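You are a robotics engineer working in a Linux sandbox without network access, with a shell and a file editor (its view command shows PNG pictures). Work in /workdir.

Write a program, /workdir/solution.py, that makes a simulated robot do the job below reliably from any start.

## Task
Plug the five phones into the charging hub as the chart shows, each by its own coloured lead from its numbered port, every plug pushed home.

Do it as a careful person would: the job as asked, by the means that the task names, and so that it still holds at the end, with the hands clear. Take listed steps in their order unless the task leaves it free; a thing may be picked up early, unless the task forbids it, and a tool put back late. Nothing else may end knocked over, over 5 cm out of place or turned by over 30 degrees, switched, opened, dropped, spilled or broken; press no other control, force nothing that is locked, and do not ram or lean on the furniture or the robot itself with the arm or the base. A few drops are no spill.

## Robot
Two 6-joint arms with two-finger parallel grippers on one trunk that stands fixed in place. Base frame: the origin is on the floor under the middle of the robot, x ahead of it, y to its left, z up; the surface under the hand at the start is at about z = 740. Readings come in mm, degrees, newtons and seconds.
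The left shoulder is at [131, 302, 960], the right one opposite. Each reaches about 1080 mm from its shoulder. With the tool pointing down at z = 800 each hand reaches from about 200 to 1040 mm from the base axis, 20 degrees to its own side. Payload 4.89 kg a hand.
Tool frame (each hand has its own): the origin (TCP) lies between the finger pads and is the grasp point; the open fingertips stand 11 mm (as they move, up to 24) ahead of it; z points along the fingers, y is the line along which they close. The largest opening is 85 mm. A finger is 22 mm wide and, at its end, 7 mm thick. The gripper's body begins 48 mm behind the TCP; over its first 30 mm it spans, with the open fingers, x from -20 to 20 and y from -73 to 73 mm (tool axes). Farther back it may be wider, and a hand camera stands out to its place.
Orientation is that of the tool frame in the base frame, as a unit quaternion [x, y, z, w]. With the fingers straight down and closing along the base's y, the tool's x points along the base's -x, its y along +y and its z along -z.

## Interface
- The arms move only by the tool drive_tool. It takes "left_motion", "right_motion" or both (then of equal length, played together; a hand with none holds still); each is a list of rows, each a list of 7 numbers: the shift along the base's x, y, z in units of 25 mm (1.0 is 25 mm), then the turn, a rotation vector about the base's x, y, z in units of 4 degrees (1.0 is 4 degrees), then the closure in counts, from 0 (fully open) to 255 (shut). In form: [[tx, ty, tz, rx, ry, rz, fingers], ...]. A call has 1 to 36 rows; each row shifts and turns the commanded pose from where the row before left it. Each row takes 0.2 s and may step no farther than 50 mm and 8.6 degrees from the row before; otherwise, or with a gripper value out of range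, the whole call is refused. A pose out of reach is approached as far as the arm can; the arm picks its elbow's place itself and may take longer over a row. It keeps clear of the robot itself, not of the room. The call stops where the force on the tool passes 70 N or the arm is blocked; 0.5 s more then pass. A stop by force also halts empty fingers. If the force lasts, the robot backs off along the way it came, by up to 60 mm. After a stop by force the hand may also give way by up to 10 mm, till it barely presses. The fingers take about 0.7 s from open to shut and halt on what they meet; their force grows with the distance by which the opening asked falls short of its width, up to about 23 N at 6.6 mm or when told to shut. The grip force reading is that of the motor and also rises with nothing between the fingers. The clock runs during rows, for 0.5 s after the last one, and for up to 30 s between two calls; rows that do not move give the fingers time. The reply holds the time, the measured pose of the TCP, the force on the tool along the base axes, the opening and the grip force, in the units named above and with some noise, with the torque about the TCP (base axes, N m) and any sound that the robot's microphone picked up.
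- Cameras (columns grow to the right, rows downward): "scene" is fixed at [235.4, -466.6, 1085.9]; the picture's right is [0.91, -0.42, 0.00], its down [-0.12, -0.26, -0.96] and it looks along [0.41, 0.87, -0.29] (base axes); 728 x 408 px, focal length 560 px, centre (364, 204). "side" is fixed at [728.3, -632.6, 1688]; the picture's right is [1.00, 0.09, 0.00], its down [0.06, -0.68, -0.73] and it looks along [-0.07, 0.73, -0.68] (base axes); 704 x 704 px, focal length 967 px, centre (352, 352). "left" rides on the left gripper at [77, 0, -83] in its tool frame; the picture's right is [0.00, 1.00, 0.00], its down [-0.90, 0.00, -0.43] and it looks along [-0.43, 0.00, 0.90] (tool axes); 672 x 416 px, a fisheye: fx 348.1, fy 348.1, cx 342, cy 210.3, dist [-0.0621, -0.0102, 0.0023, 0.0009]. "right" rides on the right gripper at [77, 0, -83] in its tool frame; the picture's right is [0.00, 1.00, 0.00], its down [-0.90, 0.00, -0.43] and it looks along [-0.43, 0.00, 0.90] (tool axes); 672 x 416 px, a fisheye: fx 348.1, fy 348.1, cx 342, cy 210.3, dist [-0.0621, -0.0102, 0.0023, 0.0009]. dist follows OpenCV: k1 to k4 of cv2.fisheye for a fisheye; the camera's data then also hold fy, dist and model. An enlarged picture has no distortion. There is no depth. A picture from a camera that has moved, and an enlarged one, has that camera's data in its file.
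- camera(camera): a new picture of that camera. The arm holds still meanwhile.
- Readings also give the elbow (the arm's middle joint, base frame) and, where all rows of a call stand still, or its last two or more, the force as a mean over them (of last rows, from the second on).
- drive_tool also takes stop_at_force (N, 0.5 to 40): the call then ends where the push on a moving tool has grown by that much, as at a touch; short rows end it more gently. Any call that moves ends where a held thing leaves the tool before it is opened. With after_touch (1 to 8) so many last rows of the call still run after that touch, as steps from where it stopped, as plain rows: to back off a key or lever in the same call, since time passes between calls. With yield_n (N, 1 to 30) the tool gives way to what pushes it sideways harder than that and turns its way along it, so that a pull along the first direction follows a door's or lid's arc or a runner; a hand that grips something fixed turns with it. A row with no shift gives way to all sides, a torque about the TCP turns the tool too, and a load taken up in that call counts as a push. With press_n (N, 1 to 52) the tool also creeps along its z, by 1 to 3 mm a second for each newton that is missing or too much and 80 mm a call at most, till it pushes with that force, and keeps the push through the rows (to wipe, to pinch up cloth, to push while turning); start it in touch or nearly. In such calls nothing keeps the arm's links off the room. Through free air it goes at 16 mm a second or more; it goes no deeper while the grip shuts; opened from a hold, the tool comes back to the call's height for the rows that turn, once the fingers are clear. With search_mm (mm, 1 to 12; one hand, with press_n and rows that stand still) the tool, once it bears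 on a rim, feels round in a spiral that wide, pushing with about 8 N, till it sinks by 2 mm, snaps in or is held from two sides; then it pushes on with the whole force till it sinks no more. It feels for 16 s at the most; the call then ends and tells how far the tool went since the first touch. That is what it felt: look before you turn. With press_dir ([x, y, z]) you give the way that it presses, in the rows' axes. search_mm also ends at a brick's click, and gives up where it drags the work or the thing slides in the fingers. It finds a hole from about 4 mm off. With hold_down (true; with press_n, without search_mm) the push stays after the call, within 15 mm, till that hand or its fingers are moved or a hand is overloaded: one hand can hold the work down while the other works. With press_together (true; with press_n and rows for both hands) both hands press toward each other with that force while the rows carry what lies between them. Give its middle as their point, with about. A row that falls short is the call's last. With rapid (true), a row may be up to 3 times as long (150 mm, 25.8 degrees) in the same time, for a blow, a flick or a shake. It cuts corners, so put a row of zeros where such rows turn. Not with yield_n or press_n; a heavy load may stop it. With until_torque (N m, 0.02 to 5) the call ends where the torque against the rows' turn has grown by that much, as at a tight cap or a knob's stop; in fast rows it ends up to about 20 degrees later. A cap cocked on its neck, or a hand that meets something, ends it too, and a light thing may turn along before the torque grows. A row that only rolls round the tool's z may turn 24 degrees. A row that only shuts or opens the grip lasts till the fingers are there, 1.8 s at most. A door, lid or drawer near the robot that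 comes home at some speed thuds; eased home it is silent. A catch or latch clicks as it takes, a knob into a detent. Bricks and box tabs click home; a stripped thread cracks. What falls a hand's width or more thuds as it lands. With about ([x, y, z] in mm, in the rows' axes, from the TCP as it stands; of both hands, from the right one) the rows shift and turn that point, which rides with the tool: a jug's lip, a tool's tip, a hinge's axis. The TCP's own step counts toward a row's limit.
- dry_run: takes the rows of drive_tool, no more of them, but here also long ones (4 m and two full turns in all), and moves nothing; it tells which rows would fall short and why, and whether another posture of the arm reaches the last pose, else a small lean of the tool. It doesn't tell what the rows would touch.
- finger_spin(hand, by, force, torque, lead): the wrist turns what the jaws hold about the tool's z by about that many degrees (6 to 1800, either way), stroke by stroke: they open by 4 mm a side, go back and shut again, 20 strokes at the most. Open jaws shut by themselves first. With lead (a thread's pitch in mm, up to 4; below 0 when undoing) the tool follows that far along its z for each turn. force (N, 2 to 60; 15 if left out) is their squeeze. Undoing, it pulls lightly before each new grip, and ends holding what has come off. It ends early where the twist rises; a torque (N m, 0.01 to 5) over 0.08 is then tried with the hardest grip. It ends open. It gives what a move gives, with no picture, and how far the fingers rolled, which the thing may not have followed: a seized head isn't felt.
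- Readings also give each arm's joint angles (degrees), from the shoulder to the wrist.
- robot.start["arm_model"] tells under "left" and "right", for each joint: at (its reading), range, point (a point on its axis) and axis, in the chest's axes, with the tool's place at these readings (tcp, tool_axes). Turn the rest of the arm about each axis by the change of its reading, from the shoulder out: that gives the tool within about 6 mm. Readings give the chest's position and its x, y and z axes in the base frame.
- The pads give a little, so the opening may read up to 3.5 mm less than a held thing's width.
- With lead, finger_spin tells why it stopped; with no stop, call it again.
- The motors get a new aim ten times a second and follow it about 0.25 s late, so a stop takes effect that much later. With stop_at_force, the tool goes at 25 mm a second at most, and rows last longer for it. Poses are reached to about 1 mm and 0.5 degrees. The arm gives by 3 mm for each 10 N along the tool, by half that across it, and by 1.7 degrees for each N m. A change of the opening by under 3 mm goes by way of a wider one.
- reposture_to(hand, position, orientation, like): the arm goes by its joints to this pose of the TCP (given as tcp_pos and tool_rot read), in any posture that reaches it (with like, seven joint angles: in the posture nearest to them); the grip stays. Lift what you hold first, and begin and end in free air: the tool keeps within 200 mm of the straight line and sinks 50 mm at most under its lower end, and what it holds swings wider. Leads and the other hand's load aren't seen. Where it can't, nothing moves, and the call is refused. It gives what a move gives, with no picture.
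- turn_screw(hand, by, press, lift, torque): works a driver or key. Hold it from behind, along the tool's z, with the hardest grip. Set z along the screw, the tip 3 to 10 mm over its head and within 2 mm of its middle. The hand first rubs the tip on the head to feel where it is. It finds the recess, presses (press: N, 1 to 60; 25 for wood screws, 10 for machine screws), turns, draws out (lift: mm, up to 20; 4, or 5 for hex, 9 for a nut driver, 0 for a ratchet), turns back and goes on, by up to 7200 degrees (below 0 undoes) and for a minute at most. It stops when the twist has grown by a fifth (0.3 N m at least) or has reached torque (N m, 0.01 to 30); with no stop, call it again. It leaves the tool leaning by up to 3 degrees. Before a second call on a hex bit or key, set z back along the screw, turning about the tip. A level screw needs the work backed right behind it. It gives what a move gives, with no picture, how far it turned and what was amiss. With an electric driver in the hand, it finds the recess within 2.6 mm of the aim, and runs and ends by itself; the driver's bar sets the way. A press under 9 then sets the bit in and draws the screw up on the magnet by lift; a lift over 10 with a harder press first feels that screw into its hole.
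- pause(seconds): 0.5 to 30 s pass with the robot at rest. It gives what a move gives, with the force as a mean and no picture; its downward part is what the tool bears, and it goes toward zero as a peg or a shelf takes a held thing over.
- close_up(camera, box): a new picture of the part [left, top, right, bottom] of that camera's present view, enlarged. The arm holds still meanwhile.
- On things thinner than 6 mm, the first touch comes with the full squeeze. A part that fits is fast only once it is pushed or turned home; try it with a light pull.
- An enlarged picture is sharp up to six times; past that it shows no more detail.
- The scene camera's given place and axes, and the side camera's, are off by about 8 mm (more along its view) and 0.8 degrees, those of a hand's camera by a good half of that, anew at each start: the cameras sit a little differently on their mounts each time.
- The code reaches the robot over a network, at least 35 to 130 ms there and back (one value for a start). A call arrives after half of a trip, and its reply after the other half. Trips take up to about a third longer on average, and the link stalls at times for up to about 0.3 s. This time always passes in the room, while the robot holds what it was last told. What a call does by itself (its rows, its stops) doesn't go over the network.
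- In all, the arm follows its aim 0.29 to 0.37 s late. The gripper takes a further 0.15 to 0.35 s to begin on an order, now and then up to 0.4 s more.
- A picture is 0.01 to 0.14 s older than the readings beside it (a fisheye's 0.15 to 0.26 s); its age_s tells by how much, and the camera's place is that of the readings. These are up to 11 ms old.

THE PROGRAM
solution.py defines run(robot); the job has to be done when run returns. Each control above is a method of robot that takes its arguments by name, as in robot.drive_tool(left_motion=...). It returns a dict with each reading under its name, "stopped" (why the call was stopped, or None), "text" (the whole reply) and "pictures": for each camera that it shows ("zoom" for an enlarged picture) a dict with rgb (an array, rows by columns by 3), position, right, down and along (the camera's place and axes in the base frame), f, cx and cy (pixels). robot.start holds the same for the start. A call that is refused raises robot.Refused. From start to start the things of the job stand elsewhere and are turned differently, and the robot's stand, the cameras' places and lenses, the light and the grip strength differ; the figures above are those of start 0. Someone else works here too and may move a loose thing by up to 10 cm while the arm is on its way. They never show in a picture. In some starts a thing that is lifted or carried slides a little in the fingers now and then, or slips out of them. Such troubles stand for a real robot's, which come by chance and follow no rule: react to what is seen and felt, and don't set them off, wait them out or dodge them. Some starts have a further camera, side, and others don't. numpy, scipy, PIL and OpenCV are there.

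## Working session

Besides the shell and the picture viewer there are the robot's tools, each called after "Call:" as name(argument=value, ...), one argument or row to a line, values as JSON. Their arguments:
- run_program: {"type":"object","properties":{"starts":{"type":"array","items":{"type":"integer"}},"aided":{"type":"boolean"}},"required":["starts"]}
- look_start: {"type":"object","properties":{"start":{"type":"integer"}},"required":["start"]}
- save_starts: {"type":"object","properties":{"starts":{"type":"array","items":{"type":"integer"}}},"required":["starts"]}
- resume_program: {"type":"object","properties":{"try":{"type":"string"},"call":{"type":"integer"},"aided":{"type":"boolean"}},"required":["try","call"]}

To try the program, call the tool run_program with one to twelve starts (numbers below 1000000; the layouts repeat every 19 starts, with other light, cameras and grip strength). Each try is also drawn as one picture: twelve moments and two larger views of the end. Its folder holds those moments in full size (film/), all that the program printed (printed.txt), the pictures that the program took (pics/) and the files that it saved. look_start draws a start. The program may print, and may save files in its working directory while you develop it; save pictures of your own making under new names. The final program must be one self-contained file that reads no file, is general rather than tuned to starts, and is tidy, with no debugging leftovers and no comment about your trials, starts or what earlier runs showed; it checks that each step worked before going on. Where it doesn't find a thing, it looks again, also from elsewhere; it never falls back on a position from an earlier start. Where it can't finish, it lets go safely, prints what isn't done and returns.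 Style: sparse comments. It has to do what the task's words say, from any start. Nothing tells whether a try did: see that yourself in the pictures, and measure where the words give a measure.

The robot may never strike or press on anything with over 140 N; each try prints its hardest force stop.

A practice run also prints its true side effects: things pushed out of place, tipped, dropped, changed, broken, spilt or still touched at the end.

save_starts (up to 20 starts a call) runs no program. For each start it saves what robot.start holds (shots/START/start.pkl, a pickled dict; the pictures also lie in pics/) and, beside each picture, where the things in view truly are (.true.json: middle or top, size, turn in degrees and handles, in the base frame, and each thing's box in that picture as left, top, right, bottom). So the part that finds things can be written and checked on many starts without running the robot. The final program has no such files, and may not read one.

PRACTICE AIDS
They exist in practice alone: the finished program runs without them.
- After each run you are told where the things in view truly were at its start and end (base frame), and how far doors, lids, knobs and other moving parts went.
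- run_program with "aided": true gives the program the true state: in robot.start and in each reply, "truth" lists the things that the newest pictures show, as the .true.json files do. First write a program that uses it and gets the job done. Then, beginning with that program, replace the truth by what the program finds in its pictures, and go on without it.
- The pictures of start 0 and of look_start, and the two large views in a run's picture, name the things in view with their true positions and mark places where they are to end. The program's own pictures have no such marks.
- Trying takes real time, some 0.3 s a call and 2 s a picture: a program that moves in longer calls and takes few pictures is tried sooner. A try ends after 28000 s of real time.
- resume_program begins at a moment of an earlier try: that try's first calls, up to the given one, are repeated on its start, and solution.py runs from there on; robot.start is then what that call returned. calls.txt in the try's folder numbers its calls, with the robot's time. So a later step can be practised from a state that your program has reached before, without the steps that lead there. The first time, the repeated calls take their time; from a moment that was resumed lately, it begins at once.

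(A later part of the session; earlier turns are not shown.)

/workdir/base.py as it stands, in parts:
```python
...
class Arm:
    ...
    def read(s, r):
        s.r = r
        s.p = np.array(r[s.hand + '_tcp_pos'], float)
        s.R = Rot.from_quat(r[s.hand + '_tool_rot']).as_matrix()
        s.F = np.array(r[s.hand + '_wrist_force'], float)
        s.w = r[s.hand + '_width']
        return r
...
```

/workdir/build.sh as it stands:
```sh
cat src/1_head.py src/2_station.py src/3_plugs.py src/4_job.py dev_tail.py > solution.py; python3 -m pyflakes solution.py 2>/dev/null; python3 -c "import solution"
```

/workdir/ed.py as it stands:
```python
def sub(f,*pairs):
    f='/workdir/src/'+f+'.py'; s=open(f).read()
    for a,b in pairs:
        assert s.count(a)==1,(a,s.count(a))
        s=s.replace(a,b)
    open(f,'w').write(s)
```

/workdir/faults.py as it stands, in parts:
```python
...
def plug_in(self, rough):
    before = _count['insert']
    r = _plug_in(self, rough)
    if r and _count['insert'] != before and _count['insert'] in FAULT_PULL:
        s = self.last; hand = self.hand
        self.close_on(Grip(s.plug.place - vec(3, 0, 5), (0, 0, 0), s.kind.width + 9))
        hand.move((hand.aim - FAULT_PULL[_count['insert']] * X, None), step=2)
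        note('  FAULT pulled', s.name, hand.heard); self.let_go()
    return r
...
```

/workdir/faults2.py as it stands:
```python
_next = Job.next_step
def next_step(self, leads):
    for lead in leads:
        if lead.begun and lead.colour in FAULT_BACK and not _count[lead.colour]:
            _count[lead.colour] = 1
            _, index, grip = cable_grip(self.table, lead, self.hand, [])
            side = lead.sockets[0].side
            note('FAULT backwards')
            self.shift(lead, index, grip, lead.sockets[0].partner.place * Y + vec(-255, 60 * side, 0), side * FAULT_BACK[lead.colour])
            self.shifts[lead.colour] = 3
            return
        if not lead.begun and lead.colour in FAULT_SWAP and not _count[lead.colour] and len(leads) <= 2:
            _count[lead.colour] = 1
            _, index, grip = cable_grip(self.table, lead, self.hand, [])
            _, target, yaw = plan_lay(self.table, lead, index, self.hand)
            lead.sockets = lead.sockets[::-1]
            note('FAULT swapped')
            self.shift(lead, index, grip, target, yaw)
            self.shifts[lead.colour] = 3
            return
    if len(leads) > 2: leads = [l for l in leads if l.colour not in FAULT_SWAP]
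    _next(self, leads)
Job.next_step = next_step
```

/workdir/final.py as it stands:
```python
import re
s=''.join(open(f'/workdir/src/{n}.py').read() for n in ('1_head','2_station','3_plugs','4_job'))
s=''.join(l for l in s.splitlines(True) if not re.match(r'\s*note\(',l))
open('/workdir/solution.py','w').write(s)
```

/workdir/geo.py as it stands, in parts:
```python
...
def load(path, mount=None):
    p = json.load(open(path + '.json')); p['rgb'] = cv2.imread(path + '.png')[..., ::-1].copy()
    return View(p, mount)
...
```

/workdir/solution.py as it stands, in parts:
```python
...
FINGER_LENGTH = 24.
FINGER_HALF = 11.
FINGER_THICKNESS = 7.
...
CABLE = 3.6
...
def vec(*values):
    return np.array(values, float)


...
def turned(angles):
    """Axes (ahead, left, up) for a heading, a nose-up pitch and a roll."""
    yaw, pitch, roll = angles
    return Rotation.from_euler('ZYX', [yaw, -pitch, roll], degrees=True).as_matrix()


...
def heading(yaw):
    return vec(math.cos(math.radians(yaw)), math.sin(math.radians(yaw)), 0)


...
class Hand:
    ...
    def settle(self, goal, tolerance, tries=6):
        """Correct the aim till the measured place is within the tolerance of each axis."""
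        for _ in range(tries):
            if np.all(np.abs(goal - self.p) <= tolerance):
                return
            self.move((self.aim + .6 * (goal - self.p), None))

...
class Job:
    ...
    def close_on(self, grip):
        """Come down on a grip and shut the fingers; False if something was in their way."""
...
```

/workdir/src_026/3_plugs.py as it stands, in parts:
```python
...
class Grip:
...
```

Call:
run_program(
  starts=[5023,5042,5061,5043,5038,5053,5035,5036,5039,5041,5047,5049],
)

```text
start 5023: the program ran to its end; ended at 668 s after 340 calls; force stops 0; side effects: none; picture: runs/029_start5023/film.png
truly, at the start (base frame, mm): red charging lead middle [672.0, 654.0, 742.0]; wide red plug middle [774.0, 620.0, 744.0], turned -88.0 degrees; narrow red plug middle [770.0, 696.0, 744.0], turned -88.0 degrees; green charging lead middle [608.0, 425.0, 744.0]; wide green plug middle [679.0, 506.0, 744.0], turned -61.0 degrees; narrow green plug middle [712.0, 439.0, 744.0], turned -63.0 degrees; blue charging lead middle [617.0, 338.0, 744.0]; wide blue plug middle [721.0, 308.0, 744.0], turned -84.0 degrees; narrow blue plug middle [710.0, 382.0, 744.0], turned -83.0 degrees; yellow charging lead middle [711.0, 172.0, 742.0]; wide yellow plug middle [810.0, 214.0, 744.0], turned -88.0 degrees; narrow yellow plug middle [811.0, 138.0, 744.0], turned -88.0 degrees; orange charging lead middle [639.0, 36.0, 742.0]; wide orange plug middle [711.0, 109.0, 744.0], turned -58.0 degrees; narrow orange plug middle [750.0, 44.0, 744.0], turned -58.0 degrees; spray bottle middle [610.0, -203.0, 778.0], turned -90.0 degrees
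truly, at the end (base frame, mm): red charging lead middle [725.0, 536.0, 759.0]; wide red plug middle [812.0, 435.0, 776.0], turned -90.0 degrees; narrow red plug middle [811.0, 635.0, 776.0], turned -90.0 degrees; green charging lead middle [734.0, 355.0, 763.0]; wide green plug middle [812.0, 475.0, 776.0], turned -90.0 degrees; narrow green plug middle [811.0, 235.0, 776.0], turned -90.0 degrees; blue charging lead middle [725.0, 455.0, 761.0]; wide blue plug middle [812.0, 355.0, 776.0], turned -90.0 degrees; narrow blue plug middle [811.0, 555.0, 776.0], turned -90.0 degrees; yellow charging lead middle [735.0, 275.0, 759.0]; wide yellow plug middle [812.0, 395.0, 776.0], turned -90.0 degrees; narrow yellow plug middle [811.0, 155.0, 776.0], turned -90.0 degrees; orange charging lead middle [735.0, 198.0, 760.0]; wide orange plug middle [812.0, 315.0, 777.0], turned -90.0 degrees; narrow orange plug middle [811.0, 75.0, 776.0], turned -90.0 degrees; white customer phone middle [895.0, 635.0, 776.0], turned -90.0 degrees
All ten plugs are home.

start 5042: the program ran to its end; ended at 635 s after 335 calls; force stops 0; side effects: none; picture: runs/029_start5042/film.png
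truly, at the start (base frame, mm): red charging lead middle [672.0, 654.0, 742.0]; wide red plug middle [774.0, 620.0, 744.0], turned -88.0 degrees; narrow red plug middle [770.0, 696.0, 744.0], turned -88.0 degrees; green charging lead middle [608.0, 425.0, 744.0]; wide green plug middle [679.0, 506.0, 744.0], turned -61.0 degrees; narrow green plug middle [712.0, 439.0, 744.0], turned -63.0 degrees; blue charging lead middle [617.0, 338.0, 744.0]; wide blue plug middle [721.0, 308.0, 744.0], turned -84.0 degrees; narrow blue plug middle [710.0, 382.0, 744.0], turned -83.0 degrees; yellow charging lead middle [711.0, 172.0, 742.0]; wide yellow plug middle [810.0, 214.0, 744.0], turned -88.0 degrees; narrow yellow plug middle [811.0, 138.0, 744.0], turned -88.0 degrees; orange charging lead middle [639.0, 36.0, 742.0]; wide orange plug middle [711.0, 109.0, 744.0], turned -58.0 degrees; narrow orange plug middle [750.0, 44.0, 744.0], turned -58.0 degrees; spray pump middle [620.0, -30.0, 784.0], turned -90.0 degrees
truly, at the end (base frame, mm): red charging lead middle [726.0, 536.0, 759.0]; wide red plug middle [812.0, 435.0, 776.0], turned -90.0 degrees; narrow red plug middle [811.0, 635.0, 776.0], turned -90.0 degrees; green charging lead middle [734.0, 355.0, 763.0]; wide green plug middle [812.0, 475.0, 776.0], turned -90.0 degrees; narrow green plug middle [811.0, 235.0, 776.0], turned -90.0 degrees; blue charging lead middle [725.0, 456.0, 761.0]; wide blue plug middle [812.0, 355.0, 776.0], turned -90.0 degrees; narrow blue plug middle [811.0, 555.0, 776.0], turned -90.0 degrees; yellow charging lead middle [735.0, 275.0, 759.0]; wide yellow plug middle [812.0, 395.0, 776.0], turned -90.0 degrees; narrow yellow plug middle [811.0, 155.0, 776.0], turned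 -90.0 degrees; orange charging lead middle [735.0, 197.0, 760.0]; wide orange plug middle [812.0, 315.0, 776.0], turned -90.0 degrees; narrow orange plug middle [811.0, 75.0, 776.0], turned -90.0 degrees; white customer phone middle [895.0, 635.0, 776.0], turned -90.0 degrees
All ten plugs are home.

start 5061: the program ran to its end; ended at 665 s after 351 calls; force stops 0; side effects: none; picture: runs/029_start5061/film.png
truly, at the start (base frame, mm): red charging lead middle [672.0, 654.0, 742.0]; wide red plug middle [774.0, 620.0, 744.0], turned -88.0 degrees; narrow red plug middle [769.0, 696.0, 744.0], turned -88.0 degrees; green charging lead middle [608.0, 425.0, 744.0]; wide green plug middle [679.0, 506.0, 744.0], turned -61.0 degrees; narrow green plug middle [712.0, 440.0, 744.0], turned -63.0 degrees; blue charging lead middle [616.0, 338.0, 744.0]; wide blue plug middle [721.0, 309.0, 744.0], turned -84.0 degrees; narrow blue plug middle [710.0, 382.0, 744.0], turned -83.0 degrees; yellow charging lead middle [711.0, 172.0, 742.0]; wide yellow plug middle [809.0, 214.0, 744.0], turned -88.0 degrees; narrow yellow plug middle [811.0, 138.0, 744.0], turned -88.0 degrees; orange charging lead middle [639.0, 37.0, 742.0]; wide orange plug middle [711.0, 110.0, 744.0], turned -58.0 degrees; narrow orange plug middle [750.0, 44.0, 744.0], turned -58.0 degrees; spray pump middle [620.0, -30.0, 784.0], turned -90.0 degrees
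truly, at the end (base frame, mm): red charging lead middle [725.0, 536.0, 758.0]; wide red plug middle [812.0, 435.0, 776.0], turned -90.0 degrees; narrow red plug middle [811.0, 636.0, 776.0], turned -90.0 degrees; green charging lead middle [733.0, 355.0, 762.0]; wide green plug middle [812.0, 475.0, 776.0], turned -90.0 degrees; narrow green plug middle [811.0, 235.0, 776.0], turned -90.0 degrees; blue charging lead middle [725.0, 456.0, 760.0]; wide blue plug middle [812.0, 356.0, 776.0], turned -90.0 degrees; narrow blue plug middle [811.0, 555.0, 776.0], turned -90.0 degrees; yellow charging lead middle [735.0, 276.0, 758.0]; wide yellow plug middle [812.0, 395.0, 776.0], turned -90.0 degrees; narrow yellow plug middle [811.0, 156.0, 776.0], turned -90.0 degrees; orange charging lead middle [734.0, 198.0, 760.0]; wide orange plug middle [812.0, 315.0, 776.0], turned -90.0 degrees; narrow orange plug middle [811.0, 76.0, 776.0], turned -90.0 degrees; white customer phone middle [895.0, 635.0, 776.0], turned -90.0 degrees
All ten plugs are home.

start 5043: the program ran to its end; ended at 618 s after 311 calls; force stops 0; side effects: none; picture: runs/029_start5043/film.png
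truly, at the start (base frame, mm): red charging lead middle [544.0, 525.0, 742.0]; wide red plug middle [642.0, 480.0, 744.0], turned -94.0 degrees; narrow red plug middle [646.0, 556.0, 744.0], turned -94.0 degrees; green charging lead middle [644.0, 406.0, 742.0]; wide green plug middle [747.0, 435.0, 744.0], turned -95.0 degrees; narrow green plug middle [739.0, 360.0, 744.0], turned -95.0 degrees; blue charging lead middle [663.0, 361.0, 744.0]; wide blue plug middle [761.0, 319.0, 744.0], turned -92.0 degrees; narrow blue plug middle [763.0, 395.0, 744.0], turned -93.0 degrees; yellow charging lead middle [697.0, 289.0, 742.0]; wide yellow plug middle [801.0, 263.0, 744.0], turned -125.0 degrees; narrow yellow plug middle [757.0, 201.0, 744.0], turned -125.0 degrees; orange charging lead middle [585.0, 86.0, 742.0]; wide orange plug middle [671.0, 150.0, 744.0], turned -74.0 degrees; narrow orange plug middle [691.0, 77.0, 744.0], turned -74.0 degrees; spray pump middle [620.0, -30.0, 784.0], turned -90.0 degrees
truly, at the end (base frame, mm): red charging lead middle [725.0, 535.0, 758.0]; wide red plug middle [812.0, 435.0, 776.0], turned -90.0 degrees; narrow red plug middle [811.0, 635.0, 776.0], turned -90.0 degrees; green charging lead middle [734.0, 356.0, 763.0]; wide green plug middle [812.0, 475.0, 776.0], turned -90.0 degrees; narrow green plug middle [811.0, 235.0, 776.0], turned -90.0 degrees; blue charging lead middle [725.0, 454.0, 761.0]; wide blue plug middle [812.0, 355.0, 776.0], turned -90.0 degrees; narrow blue plug middle [811.0, 555.0, 776.0], turned -90.0 degrees; yellow charging lead middle [735.0, 275.0, 758.0]; wide yellow plug middle [812.0, 395.0, 776.0], turned -90.0 degrees; narrow yellow plug middle [811.0, 155.0, 776.0], turned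 -90.0 degrees; orange charging lead middle [734.0, 195.0, 760.0]; wide orange plug middle [812.0, 315.0, 776.0], turned -90.0 degrees; narrow orange plug middle [811.0, 75.0, 776.0], turned -90.0 degrees; white customer phone middle [895.0, 635.0, 776.0], turned -90.0 degrees
All ten plugs are home.

start 5038: the program ran to its end; ended at 732 s after 364 calls; force stops 0; side effects: none; picture: runs/029_start5038/film.png
truly, at the start (base frame, mm): red charging lead middle [470.0, 434.0, 743.0]; wide red plug middle [573.0, 464.0, 745.0], turned -53.0 degrees; narrow red plug middle [527.0, 524.0, 744.0], turned -53.0 degrees; green charging lead middle [593.0, 451.0, 742.0]; wide green plug middle [700.0, 448.0, 744.0], turned -113.0 degrees; narrow green plug middle [670.0, 378.0, 744.0], turned -113.0 degrees; blue charging lead middle [562.0, 280.0, 742.0]; wide blue plug middle [645.0, 213.0, 744.0], turned -108.0 degrees; narrow blue plug middle [668.0, 286.0, 744.0], turned -108.0 degrees; yellow charging lead middle [489.0, 79.0, 742.0]; wide yellow plug middle [558.0, 161.0, 744.0], turned -61.0 degrees; narrow yellow plug middle [594.0, 94.0, 744.0], turned -61.0 degrees; orange charging lead middle [608.0, 82.0, 742.0]; wide orange plug middle [709.0, 123.0, 744.0], turned -130.0 degrees; narrow orange plug middle [660.0, 65.0, 744.0], turned -130.0 degrees; spray pump middle [520.0, -130.0, 784.0], turned -90.0 degrees
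truly, at the end (base frame, mm): red charging lead middle [627.0, 432.0, 760.0]; wide red plug middle [712.0, 335.0, 776.0], turned -90.0 degrees; narrow red plug middle [711.0, 535.0, 776.0], turned -90.0 degrees; green charging lead middle [633.0, 255.0, 765.0]; wide green plug middle [712.0, 375.0, 776.0], turned -90.0 degrees; narrow green plug middle [711.0, 135.0, 776.0], turned -90.0 degrees; blue charging lead middle [626.0, 355.0, 758.0]; wide blue plug middle [712.0, 255.0, 776.0], turned -90.0 degrees; narrow blue plug middle [711.0, 455.0, 776.0], turned -90.0 degrees; yellow charging lead middle [635.0, 176.0, 759.0]; wide yellow plug middle [712.0, 295.0, 776.0], turned -90.0 degrees; narrow yellow plug middle [711.0, 55.0, 776.0], turned -90.0 degrees; orange charging lead middle [644.0, 85.0, 761.0]; wide orange plug middle [712.0, 215.0, 776.0], turned -90.0 degrees; narrow orange plug middle [711.0, -25.0, 776.0], turned -90.0 degrees; white customer phone middle [795.0, 535.0, 776.0], turned -90.0 degrees
All ten plugs are home.

start 5053: the program ran to its end; ended at 626 s after 331 calls; force stops 0; side effects: none; picture: runs/029_start5053/film.png
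truly, at the start (base frame, mm): red charging lead middle [685.0, 526.0, 742.0]; wide red plug middle [792.0, 520.0, 744.0], turned -72.0 degrees; narrow red plug middle [768.0, 592.0, 744.0], turned -72.0 degrees; green charging lead middle [608.0, 380.0, 742.0]; wide green plug middle [715.0, 382.0, 744.0], turned -110.0 degrees; narrow green plug middle [688.0, 311.0, 744.0], turned -110.0 degrees; blue charging lead middle [686.0, 349.0, 744.0]; wide blue plug middle [781.0, 302.0, 744.0], turned -93.0 degrees; narrow blue plug middle [784.0, 378.0, 744.0], turned -93.0 degrees; yellow charging lead middle [684.0, 156.0, 742.0]; wide yellow plug middle [773.0, 216.0, 744.0], turned -77.0 degrees; narrow yellow plug middle [789.0, 142.0, 744.0], turned -77.0 degrees; orange charging lead middle [656.0, -17.0, 742.0]; wide orange plug middle [747.0, 36.0, 744.0], turned -78.0 degrees; narrow orange plug middle [762.0, -38.0, 744.0], turned -78.0 degrees; spray pump middle [620.0, -80.0, 784.0], turned -90.0 degrees
truly, at the end (base frame, mm): red charging lead middle [725.0, 485.0, 759.0]; wide red plug middle [812.0, 385.0, 776.0], turned -90.0 degrees; narrow red plug middle [811.0, 585.0, 776.0], turned -90.0 degrees; green charging lead middle [733.0, 305.0, 764.0]; wide green plug middle [812.0, 425.0, 776.0], turned -90.0 degrees; narrow green plug middle [811.0, 185.0, 776.0], turned -90.0 degrees; blue charging lead middle [726.0, 406.0, 762.0]; wide blue plug middle [812.0, 305.0, 776.0], turned -90.0 degrees; narrow blue plug middle [811.0, 504.0, 776.0], turned -90.0 degrees; yellow charging lead middle [735.0, 225.0, 759.0]; wide yellow plug middle [812.0, 345.0, 776.0], turned -90.0 degrees; narrow yellow plug middle [811.0, 104.0, 776.0], turned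 -90.0 degrees; orange charging lead middle [734.0, 147.0, 760.0]; wide orange plug middle [812.0, 265.0, 776.0], turned -90.0 degrees; narrow orange plug middle [811.0, 25.0, 776.0], turned -90.0 degrees; white customer phone middle [895.0, 585.0, 776.0], turned -90.0 degrees
reach 311 ['place_eye:278', 'check:1245']
All ten plugs are home.

start 5035: the program ran to its end; ended at 750 s after 363 calls; force stops 0; side effects: none; picture: runs/029_start5035/film.png
truly, at the start (base frame, mm): red charging lead middle [545.0, 560.0, 742.0]; wide red plug middle [648.0, 531.0, 744.0], turned -85.0 degrees; narrow red plug middle [640.0, 606.0, 744.0], turned -85.0 degrees; green charging lead middle [531.0, 329.0, 742.0]; wide green plug middle [627.0, 375.0, 744.0], turned -86.0 degrees; narrow green plug middle [634.0, 299.0, 744.0], turned -86.0 degrees; blue charging lead middle [554.0, 290.0, 743.0]; wide blue plug middle [656.0, 259.0, 744.0], turned -86.0 degrees; narrow blue plug middle [650.0, 335.0, 744.0], turned -86.0 degrees; yellow charging lead middle [450.0, 245.0, 744.0]; wide yellow plug middle [535.0, 303.0, 745.0], turned -78.0 degrees; narrow yellow plug middle [558.0, 235.0, 744.0], turned -78.0 degrees; orange charging lead middle [547.0, -23.0, 742.0]; wide orange plug middle [619.0, 39.0, 744.0], turned -56.0 degrees; narrow orange plug middle [660.0, -25.0, 744.0], turned -56.0 degrees; spray pump middle [520.0, -80.0, 784.0], turned -90.0 degrees
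truly, at the end (base frame, mm): red charging lead middle [626.0, 485.0, 759.0]; wide red plug middle [712.0, 385.0, 777.0], turned -90.0 degrees; narrow red plug middle [711.0, 585.0, 776.0], turned -90.0 degrees; green charging lead middle [634.0, 305.0, 763.0]; wide green plug middle [712.0, 425.0, 776.0], turned -90.0 degrees; narrow green plug middle [711.0, 185.0, 776.0], turned -90.0 degrees; blue charging lead middle [625.0, 404.0, 761.0]; wide blue plug middle [712.0, 305.0, 776.0], turned -90.0 degrees; narrow blue plug middle [711.0, 505.0, 776.0], turned -90.0 degrees; yellow charging lead middle [634.0, 226.0, 760.0]; wide yellow plug middle [712.0, 345.0, 776.0], turned -90.0 degrees; narrow yellow plug middle [711.0, 106.0, 776.0], turned -90.0 degrees; orange charging lead middle [636.0, 151.0, 759.0]; wide orange plug middle [712.0, 265.0, 776.0], turned -90.0 degrees; narrow orange plug middle [711.0, 25.0, 776.0], turned -90.0 degrees; white customer phone middle [795.0, 585.0, 776.0], turned -90.0 degrees
All ten plugs are home.

start 5036: the program ran to its end; ended at 694 s after 344 calls; force stops 0; side effects: none; picture: runs/029_start5036/film.png
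truly, at the start (base frame, mm): red charging lead middle [487.0, 575.0, 742.0]; wide red plug middle [587.0, 535.0, 744.0], turned -91.0 degrees; narrow red plug middle [587.0, 611.0, 744.0], turned -91.0 degrees; green charging lead middle [508.0, 339.0, 742.0]; wide green plug middle [608.0, 376.0, 744.0], turned -91.0 degrees; narrow green plug middle [606.0, 300.0, 744.0], turned -90.0 degrees; blue charging lead middle [582.0, 387.0, 743.0]; wide blue plug middle [685.0, 358.0, 744.0], turned -85.0 degrees; narrow blue plug middle [678.0, 433.0, 744.0], turned -85.0 degrees; yellow charging lead middle [607.0, 160.0, 742.0]; wide yellow plug middle [695.0, 213.0, 744.0], turned -74.0 degrees; narrow yellow plug middle [715.0, 139.0, 744.0], turned -74.0 degrees; orange charging lead middle [492.0, 20.0, 742.0]; wide orange plug middle [558.0, 105.0, 744.0], turned -59.0 degrees; narrow orange plug middle [596.0, 40.0, 744.0], turned -59.0 degrees; spray pump middle [520.0, -80.0, 784.0], turned -90.0 degrees
truly, at the end (base frame, mm): red charging lead middle [626.0, 486.0, 759.0]; wide red plug middle [712.0, 385.0, 776.0], turned -90.0 degrees; narrow red plug middle [711.0, 585.0, 776.0], turned -90.0 degrees; green charging lead middle [634.0, 305.0, 762.0]; wide green plug middle [712.0, 425.0, 776.0], turned -90.0 degrees; narrow green plug middle [711.0, 185.0, 776.0], turned -90.0 degrees; blue charging lead middle [626.0, 405.0, 759.0]; wide blue plug middle [712.0, 305.0, 776.0], turned -90.0 degrees; narrow blue plug middle [711.0, 505.0, 776.0], turned -90.0 degrees; yellow charging lead middle [634.0, 228.0, 764.0]; wide yellow plug middle [712.0, 345.0, 776.0], turned -90.0 degrees; narrow yellow plug middle [711.0, 105.0, 776.0], turned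 -90.0 degrees; orange charging lead middle [634.0, 145.0, 761.0]; wide orange plug middle [712.0, 265.0, 776.0], turned -90.0 degrees; narrow orange plug middle [711.0, 25.0, 776.0], turned -90.0 degrees; white customer phone middle [795.0, 585.0, 776.0], turned -90.0 degrees
All ten plugs are home.

start 5039: the program ran to its end; ended at 724 s after 351 calls; force stops 0; side effects: none; picture: runs/029_start5039/film.png
truly, at the start (base frame, mm): red charging lead middle [533.0, 613.0, 742.0]; wide red plug middle [607.0, 535.0, 744.0], turned -116.0 degrees; narrow red plug middle [639.0, 604.0, 744.0], turned -116.0 degrees; green charging lead middle [494.0, 370.0, 743.0]; wide green plug middle [603.0, 385.0, 744.0], turned -101.0 degrees; narrow green plug middle [581.0, 313.0, 744.0], turned -102.0 degrees; blue charging lead middle [561.0, 397.0, 742.0]; wide blue plug middle [664.0, 365.0, 744.0], turned -86.0 degrees; narrow blue plug middle [658.0, 441.0, 744.0], turned -86.0 degrees; yellow charging lead middle [619.0, 178.0, 742.0]; wide yellow plug middle [713.0, 203.0, 744.0], turned -98.0 degrees; narrow yellow plug middle [701.0, 128.0, 744.0], turned -98.0 degrees; orange charging lead middle [449.0, 181.0, 742.0]; wide orange plug middle [557.0, 177.0, 744.0], turned -113.0 degrees; narrow orange plug middle [526.0, 107.0, 744.0], turned -113.0 degrees; spray pump middle [520.0, -80.0, 784.0], turned -90.0 degrees
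truly, at the end (base frame, mm): red charging lead middle [625.0, 486.0, 759.0]; wide red plug middle [712.0, 385.0, 776.0], turned -90.0 degrees; narrow red plug middle [711.0, 585.0, 776.0], turned -90.0 degrees; green charging lead middle [633.0, 305.0, 764.0]; wide green plug middle [712.0, 425.0, 776.0], turned -90.0 degrees; narrow green plug middle [711.0, 185.0, 776.0], turned -90.0 degrees; blue charging lead middle [625.0, 405.0, 760.0]; wide blue plug middle [712.0, 305.0, 776.0], turned -90.0 degrees; narrow blue plug middle [711.0, 506.0, 776.0], turned -90.0 degrees; yellow charging lead middle [638.0, 225.0, 762.0]; wide yellow plug middle [712.0, 345.0, 776.0], turned -90.0 degrees; narrow yellow plug middle [711.0, 105.0, 776.0], turned -90.0 degrees; orange charging lead middle [635.0, 146.0, 758.0]; wide orange plug middle [712.0, 265.0, 776.0], turned -90.0 degrees; narrow orange plug middle [711.0, 25.0, 776.0], turned -90.0 degrees; white customer phone middle [795.0, 585.0, 776.0], turned -90.0 degrees
All ten plugs are home.

start 5041: the program ran to its end; ended at 637 s after 322 calls; force stops 0; side effects: none; picture: runs/029_start5041/film.png
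truly, at the start (base frame, mm): red charging lead middle [486.0, 583.0, 743.0]; wide red plug middle [578.0, 529.0, 745.0], turned -100.0 degrees; narrow red plug middle [590.0, 603.0, 744.0], turned -99.0 degrees; green charging lead middle [559.0, 549.0, 742.0]; wide green plug middle [664.0, 520.0, 744.0], turned -127.0 degrees; narrow green plug middle [614.0, 460.0, 744.0], turned -125.0 degrees; blue charging lead middle [578.0, 340.0, 742.0]; wide blue plug middle [681.0, 312.0, 744.0], turned -84.0 degrees; narrow blue plug middle [672.0, 387.0, 744.0], turned -84.0 degrees; yellow charging lead middle [597.0, 210.0, 742.0]; wide yellow plug middle [703.0, 193.0, 744.0], turned -120.0 degrees; narrow yellow plug middle [664.0, 128.0, 744.0], turned -120.0 degrees; orange charging lead middle [450.0, 80.0, 742.0]; wide orange plug middle [555.0, 102.0, 744.0], turned -99.0 degrees; narrow orange plug middle [542.0, 27.0, 744.0], turned -99.0 degrees; spray pump middle [520.0, -80.0, 784.0], turned -90.0 degrees
truly, at the end (base frame, mm): red charging lead middle [626.0, 486.0, 759.0]; wide red plug middle [712.0, 385.0, 776.0], turned -90.0 degrees; narrow red plug middle [711.0, 585.0, 776.0], turned -90.0 degrees; green charging lead middle [633.0, 305.0, 765.0]; wide green plug middle [712.0, 425.0, 776.0], turned -90.0 degrees; narrow green plug middle [711.0, 185.0, 776.0], turned -90.0 degrees; blue charging lead middle [625.0, 405.0, 760.0]; wide blue plug middle [712.0, 305.0, 776.0], turned -90.0 degrees; narrow blue plug middle [711.0, 505.0, 776.0], turned -90.0 degrees; yellow charging lead middle [635.0, 226.0, 759.0]; wide yellow plug middle [712.0, 345.0, 776.0], turned -90.0 degrees; narrow yellow plug middle [711.0, 105.0, 776.0], turned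 -90.0 degrees; orange charging lead middle [634.0, 146.0, 760.0]; wide orange plug middle [712.0, 265.0, 776.0], turned -90.0 degrees; narrow orange plug middle [711.0, 26.0, 776.0], turned -90.0 degrees; white customer phone middle [795.0, 585.0, 776.0], turned -90.0 degrees
All ten plugs are home.

start 5047: the program ran to its end; ended at 773 s after 400 calls; force stops 0; side effects: none; picture: runs/029_start5047/film.png
truly, at the start (base frame, mm): red charging lead middle [610.0, 619.0, 742.0]; wide red plug middle [691.0, 548.0, 744.0], turned -111.0 degrees; narrow red plug middle [716.0, 620.0, 744.0], turned -111.0 degrees; green charging lead middle [486.0, 417.0, 742.0]; wide green plug middle [588.0, 453.0, 744.0], turned -91.0 degrees; narrow green plug middle [584.0, 378.0, 744.0], turned -92.0 degrees; blue charging lead middle [537.0, 331.0, 742.0]; wide blue plug middle [622.0, 266.0, 744.0], turned -107.0 degrees; narrow blue plug middle [643.0, 339.0, 744.0], turned -107.0 degrees; yellow charging lead middle [484.0, 172.0, 742.0]; wide yellow plug middle [580.0, 221.0, 744.0], turned -83.0 degrees; narrow yellow plug middle [587.0, 146.0, 744.0], turned -83.0 degrees; orange charging lead middle [562.0, 135.0, 743.0]; wide orange plug middle [650.0, 196.0, 744.0], turned -76.0 degrees; narrow orange plug middle [668.0, 122.0, 744.0], turned -76.0 degrees; spray pump middle [520.0, -80.0, 784.0], turned -90.0 degrees
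truly, at the end (base frame, mm): red charging lead middle [626.0, 482.0, 761.0]; wide red plug middle [712.0, 385.0, 777.0], turned -90.0 degrees; narrow red plug middle [711.0, 585.0, 776.0], turned -90.0 degrees; green charging lead middle [633.0, 305.0, 764.0]; wide green plug middle [712.0, 425.0, 777.0], turned -90.0 degrees; narrow green plug middle [711.0, 185.0, 776.0], turned -90.0 degrees; blue charging lead middle [626.0, 405.0, 758.0]; wide blue plug middle [712.0, 305.0, 776.0], turned -90.0 degrees; narrow blue plug middle [711.0, 505.0, 776.0], turned -90.0 degrees; yellow charging lead middle [634.0, 226.0, 760.0]; wide yellow plug middle [712.0, 345.0, 776.0], turned -90.0 degrees; narrow yellow plug middle [711.0, 106.0, 776.0], turned -90.0 degrees; orange charging lead middle [635.0, 146.0, 759.0]; wide orange plug middle [712.0, 265.0, 776.0], turned -90.0 degrees; narrow orange plug middle [711.0, 25.0, 776.0], turned -90.0 degrees; white customer phone middle [795.0, 585.0, 776.0], turned -90.0 degrees
All ten plugs are home.

start 5049: the program ran to its end; ended at 799 s after 393 calls; force stops 1, the hardest at 70 N; side effects: none; picture: runs/029_start5049/film.png
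truly, at the start (base frame, mm): red charging lead middle [507.0, 625.0, 742.0]; wide red plug middle [584.0, 551.0, 744.0], turned -113.0 degrees; narrow red plug middle [613.0, 621.0, 744.0], turned -114.0 degrees; green charging lead middle [579.0, 460.0, 742.0]; wide green plug middle [674.0, 509.0, 744.0], turned -84.0 degrees; narrow green plug middle [681.0, 433.0, 744.0], turned -83.0 degrees; blue charging lead middle [560.0, 268.0, 742.0]; wide blue plug middle [666.0, 279.0, 744.0], turned -63.0 degrees; narrow blue plug middle [631.0, 347.0, 744.0], turned -63.0 degrees; yellow charging lead middle [561.0, 145.0, 742.0]; wide yellow plug middle [648.0, 202.0, 744.0], turned -73.0 degrees; narrow yellow plug middle [669.0, 129.0, 744.0], turned -73.0 degrees; orange charging lead middle [473.0, 60.0, 742.0]; wide orange plug middle [572.0, 101.0, 744.0], turned -89.0 degrees; narrow orange plug middle [573.0, 25.0, 744.0], turned -89.0 degrees; spray pump middle [520.0, -80.0, 784.0], turned -90.0 degrees
truly, at the end (base frame, mm): red charging lead middle [626.0, 485.0, 759.0]; wide red plug middle [712.0, 385.0, 776.0], turned -90.0 degrees; narrow red plug middle [711.0, 585.0, 776.0], turned -90.0 degrees; green charging lead middle [633.0, 306.0, 764.0]; wide green plug middle [712.0, 425.0, 776.0], turned -90.0 degrees; narrow green plug middle [711.0, 185.0, 776.0], turned -90.0 degrees; blue charging lead middle [625.0, 405.0, 760.0]; wide blue plug middle [712.0, 305.0, 776.0], turned -90.0 degrees; narrow blue plug middle [711.0, 505.0, 776.0], turned -90.0 degrees; yellow charging lead middle [635.0, 227.0, 759.0]; wide yellow plug middle [712.0, 345.0, 776.0], turned -90.0 degrees; narrow yellow plug middle [711.0, 105.0, 776.0], turned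 -90.0 degrees; orange charging lead middle [634.0, 145.0, 761.0]; wide orange plug middle [712.0, 265.0, 776.0], turned -90.0 degrees; narrow orange plug middle [711.0, 25.0, 776.0], turned -90.0 degrees; white customer phone middle [795.0, 585.0, 776.0], turned -90.0 degrees
HARD 242 stopped in row 1 (left hand): the force on the tool passed its limit at 70 N (the readings are from after the stop); the commanded pose is now the measured one ['drive:230', 'open_to:262', 'close_on:1042', 'take:1110', 'plug_in:1256', 'next_step:1314'] [508.9, 427.4, 771.2] [-1.0, 0.0, 1.0] 0.0
All ten plugs are home.
```

```bash
cd /workdir && python3 - <<'E'
import pickle,numpy as np,glob,cv2
np.set_printoptions(suppress=True,precision=2,linewidth=170)
L=pickle.load(open('runs/029_start5049/light.pkl','rb'))
for i in range(234,246):
    n,kw,r,st=L[i]
    print(i+1,n,[s.split(':')[0] for s in st[1:3]],r.get('time_s'),r.get('left_tcp_pos'),r.get('left_tool_rot'),r.get('left_wrist_force'),r.get('left_torque'),r.get('left_width'),(r.get('stopped') or '')[:60], np.sum(kw['left_motion'],0)[:3]*25 if 'left_motion' in kw else '')
P=sorted(glob.glob('runs/029_start5049/pics/*.png'))[4:]
idx=[i for i,l in enumerate(L) if l[0]!='drive_tool']
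ims=[]
for i,p in zip(idx,P):
    if 228<i<256 and 'survey' not in ' '.join(L[i][3]):
        im=cv2.resize(cv2.imread(p),(400,400));cv2.putText(im,str(i+1),(5,20),0,.7,(0,0,255),2);ims.append(im)
cv2.imwrite('v/a.png',np.hstack(ims[:4]))
E
```

```text
235 drive_tool ['move', 'travel'] 476.4 [562.3, 365.5, 858.7] [0.001, 1.0, 0.0, 0.004] [0.1, 0.3, -0.8] [0.0, 0.06, -0.03] 85.0  [   0.11 -130.      0.  ]
236 close_up ['look_at', 'look_closely'] None None None None None None  
237 drive_tool ['open_to', 'close_on'] 478.7 [562.3, 365.6, 858.7] [0.001, 1.0, 0.0, 0.004] [-0.7, 0.2, 0.4] [-0.04, -0.02, -0.03] 22.5  [0 0 0]
238 drive_tool ['move', 'travel'] 483.2 [509.1, 427.4, 792.6] [-0.649, 0.76, -0.002, -0.001] [-0.4, 0.8, 0.2] [0.03, -0.05, 0.03] 22.5  [-53.18  62.11 -66.73]
239 drive_tool ['move', 'close_on'] 485.7 [508.7, 428.5, 768.6] [-0.649, 0.76, -0.002, -0.001] [0.4, 0.3, 0.7] [0.0, -0.03, -0.01] 22.5  [  0.     0.   -23.11]
240 drive_tool ['move', 'settle'] 486.6 [508.6, 427.1, 768.5] [-0.649, 0.76, -0.002, 0.0] [0.7, -1.1, 0.3] [0.04, 0.01, -0.02] 22.5  [-0.07 -0.73  0.54]
241 drive_tool ['move', 'settle'] 487.4 [508.4, 427.4, 769.5] [-0.649, 0.76, -0.002, 0.0] [0.3, -0.7, -0.8] [-0.01, 0.01, -0.01] 22.5  [-0.01  0.11  0.6 ]
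242 drive_tool ['open_to', 'close_on'] 488.9 [508.9, 427.4, 771.2] [-0.649, 0.76, -0.002, -0.001] [-1.0, 0.0, 1.0] [0.05, 0.03, -0.01] 0.0 stopped in row 1 (left hand): the force on the tool passed i [0 0 0]
243 drive_tool ['open_to', 'let_go'] 490.4 [509.0, 427.4, 771.5] [-0.649, 0.76, -0.002, -0.001] [0.9, -0.4, 0.6] [0.02, -0.01, -0.01] 5.7  [0 0 0]
244 drive_tool ['move', 'let_go'] 492.1 [509.2, 427.4, 835.9] [-0.649, 0.76, -0.002, -0.001] [0.2, -0.2, 0.2] [0.0, 0.03, 0.01] 5.7  [ 0.    0.   63.82]
245 drive_tool ['move', 'travel'] 496.6 [572.6, 325.2, 1262.8] [0.0, 0.994, -0.003, -0.111] [1.1, -0.1, 1.5] [-0.01, -0.02, 0.01] 84.8  [  62.3  -102.19  428.  ]
246 close_up ['survey', 'work'] None None None None None None  
```

View /workdir/v/a.png

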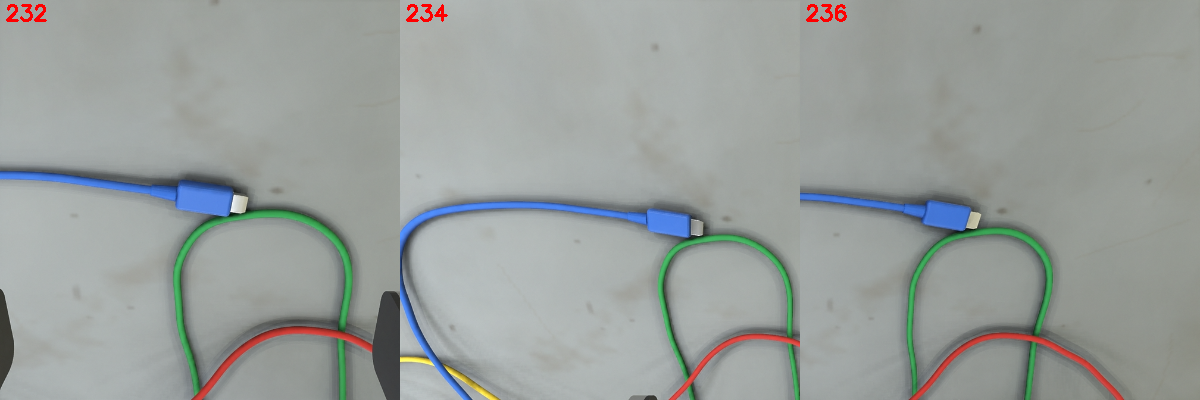

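```bash
cd /workdir && python3 - <<'E'
import re,glob,numpy as np
num=r'-?\d+\.?\d*(?:e-?\d+)?'
rows=[]
for f in sorted(glob.glob('runs/0*/notes.txt')):
    if int(f.split('/')[1][:3])<10: continue
    t=open(f).read().replace('np.float64','')
    for m in re.finditer(r'  located (\w+) (.*)\n  grip Grip(.*)\n  down (.*)\n(  width .*)?',t):
        kind=m[1];loc=list(map(float,re.findall(num,m[2])));g=list(map(float,re.findall(num,m[3])));d=list(map(float,re.findall(num,m[4])))
        w=float(m[5].split()[1]) if m[5] else -1
        W,H=(16,8) if kind=='wide' else (12.4,7.2)
        roll=np.radians(loc[5]);tall=W*abs(np.sin(roll))+H*abs(np.cos(roll))
        z=loc[2] if not(abs(loc[2]-H/2)<1 and abs(loc[4])<3 and abs(loc[5])<12) else H/2
        top=z+tall/2
        rows.append((top-g[2],top-(g[2]+.6+d[2]+11*abs(np.sin(np.radians(g[4])))),g[2],g[4],loc[5],w,W,d[2],d[5]))
a=np.array(rows);np.set_printoptions(suppress=True,precision=1,linewidth=150)
print(len(a));b=a[a[:,1]<4.2];print('planned, actual depth, floor, pitch, roll, width, kind, dz, Fz');print(b[np.argsort(b[:,1])])
E
```

```text
561
planned, actual depth, floor, pitch, roll, width, kind, dz, Fz
[[  4.3   2.    3.8  -6.5  -3.4  12.5  12.4   0.5   0.6]
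 [  3.9   2.1   7.8  -7.6   7.2   0.   12.4  -0.2   0.9]
 [  3.8   2.3   5.   -2.8   5.6   0.   16.    0.3  -0.6]
 [  3.5   2.6   9.4   0.8 -86.4   0.   12.4   0.1   1. ]
 [  3.7   2.8   3.6  -1.   -1.   12.5  12.4   0.1   1.7]
 [  4.3   3.1  10.6  -8.  -10.2  12.9  12.4  -0.9  -0.1]
 [  4.4   3.2   3.6   0.3  -7.5  12.6  12.4   0.5  -0.5]
 [  3.9   3.2   3.6   0.5  -2.8  12.5  12.4   0.   -0.1]
 [  4.3   3.2   3.6   0.5  -6.8   0.   12.4   0.4   0.6]
 [  5.6   3.3   0.    0.8   1.6  12.3  12.4   1.6  -1.2]
 [  4.4   3.3   3.6  -0.4   0.3  15.8  16.    0.5   0.8]
 [  4.5   3.6   3.6   0.3  -0.5  15.8  16.    0.2  -0.1]
 [  7.4   3.7   0.7   0.6   0.3  -1.   16.    3.    1.9]
 [  4.5   3.8   3.6   1.1  -0.7  16.   16.   -0.1   0. ]
 [  4.4   3.9   8.3   0.9 -86.1   7.6  12.4  -0.3   0.8]
 [  7.4   4.1   0.    0.1  -1.6  12.4  12.4   2.6  -0.3]]
```

```bash
cd /workdir && cp -r src src_029 && python3 - <<'E'
from ed import sub
sub('1_head',("""FINGER_THICKNESS = 7.
""","""FINGER_THICKNESS = 7.
TABLE_GAP = .8
MIN_BITE = 2.7
"""))
sub('3_plugs',
("""class Grip:
    place: np.ndarray
    angles: tuple
    opening: float
""","""class Grip:
    \"\"\"Where the open fingertips go; if they stay higher than the leeway, they would ride over the thing.\"\"\"
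    place: np.ndarray
    angles: tuple
    opening: float
    leeway: float = 1.3
"""),
("""    grips = []
""","""    grips, angles = [], (yaw, np.clip(pitch, -8, 12), 0)
"""),
("""        floor = max(min(floor, CABLE + .2) if floor < CABLE + 1.2 else floor, place[2] - tall / 2 - 3)
        depth = place[2] + tall / 2 - floor
        if depth >= 2.8:
            cost = -.15 * shift + .5 * max(0, 7 - depth) - .25 * gap + min(2, brushed / 15)
            grips.append((cost, Grip(vec(*place[:2], floor), (yaw, np.clip(pitch, -8, 12), 0), across + 2 * gap)))
""","""        floor = min(floor, CABLE) if floor < CABLE + 1.2 else floor
        tips = max(floor + .2, TABLE_GAP, place[2] - tall / 2 - 2.5)
        bite = place[2] + tall / 2 - tips - FINGER_HALF * abs(heading(angles[1])[1])
        if bite > MIN_BITE + .4:
            cost = -.15 * shift + .5 * max(0, 6.2 - bite) - .25 * gap + min(2, brushed / 15)
            grips.append((cost, Grip(vec(*place[:2], tips), angles, across + 2 * gap, min(2.2, bite - MIN_BITE))))
"""))
sub('4_job',
("mean(0), 0)\n","mean(0), TABLE_GAP)\n"),
("""        height = max(grip.place[2] + .6, .8) + FINGER_HALF * pitch + (grip.opening / 2 + FINGER_THICKNESS) * roll
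        goal = vec(*grip.place[:2], height) + FINGER_LENGTH * turned(grip.angles)[:, 2]
""","""        tips = grip.place + (FINGER_HALF * pitch + (grip.opening / 2 + FINGER_THICKNESS) * roll) * Z
        goal = tips + FINGER_LENGTH * turned(grip.angles)[:, 2]
"""),
("hand.settle(goal, (1.2, 1.2, .7), 3)","hand.settle(goal, (1.2, 1.2, min(.7, grip.leeway)), 4)"),
("hand.p[2] > goal[2] + 2.2:","hand.p[2] > goal[2] + grip.leeway:"),
("""            closed = self.close_on(Grip(grip.place, (*grip.angles[:2], np.sign(roll) * 13), hand.width + 6))
""","""            closed = self.close_on(replace(grip, angles=(*grip.angles[:2], np.sign(roll) * 13), opening=hand.width + 6))
"""),
("Grip(place - vec(3, 0, 5), (0, 0, 0), socket.kind.width + 9 + 2 * min(aside, 6))","Grip(place - vec(3, 0, 4.5), (0, 0, 0), socket.kind.width + 9 + 2 * min(aside, 6), 2.2)"))
E
python3 final.py; awk 'length>120{print FILENAME": "FNR": "length}' solution.py; python3 -c "import solution"; sed -i 's/socket.kind.width + 9))/socket.kind.width + 9, 2.2))/; s/s.kind.width + 9))/s.kind.width + 9, 2.2))/' faults.py
sh build.sh; cat faults.py faults2.py >> solution.py; cat >> solution.py <<'E'
FAULT_BRING={2:.5, 7:.3}
FAULT_SHIFT={1:.6}
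FAULT_PULL={3:4, 6:20}
FAULT_BACK={}
FAULT_SWAP=()
E
python3 -c "import solution"; rm -rf runs/*/pics
```

```text
(no output)
```

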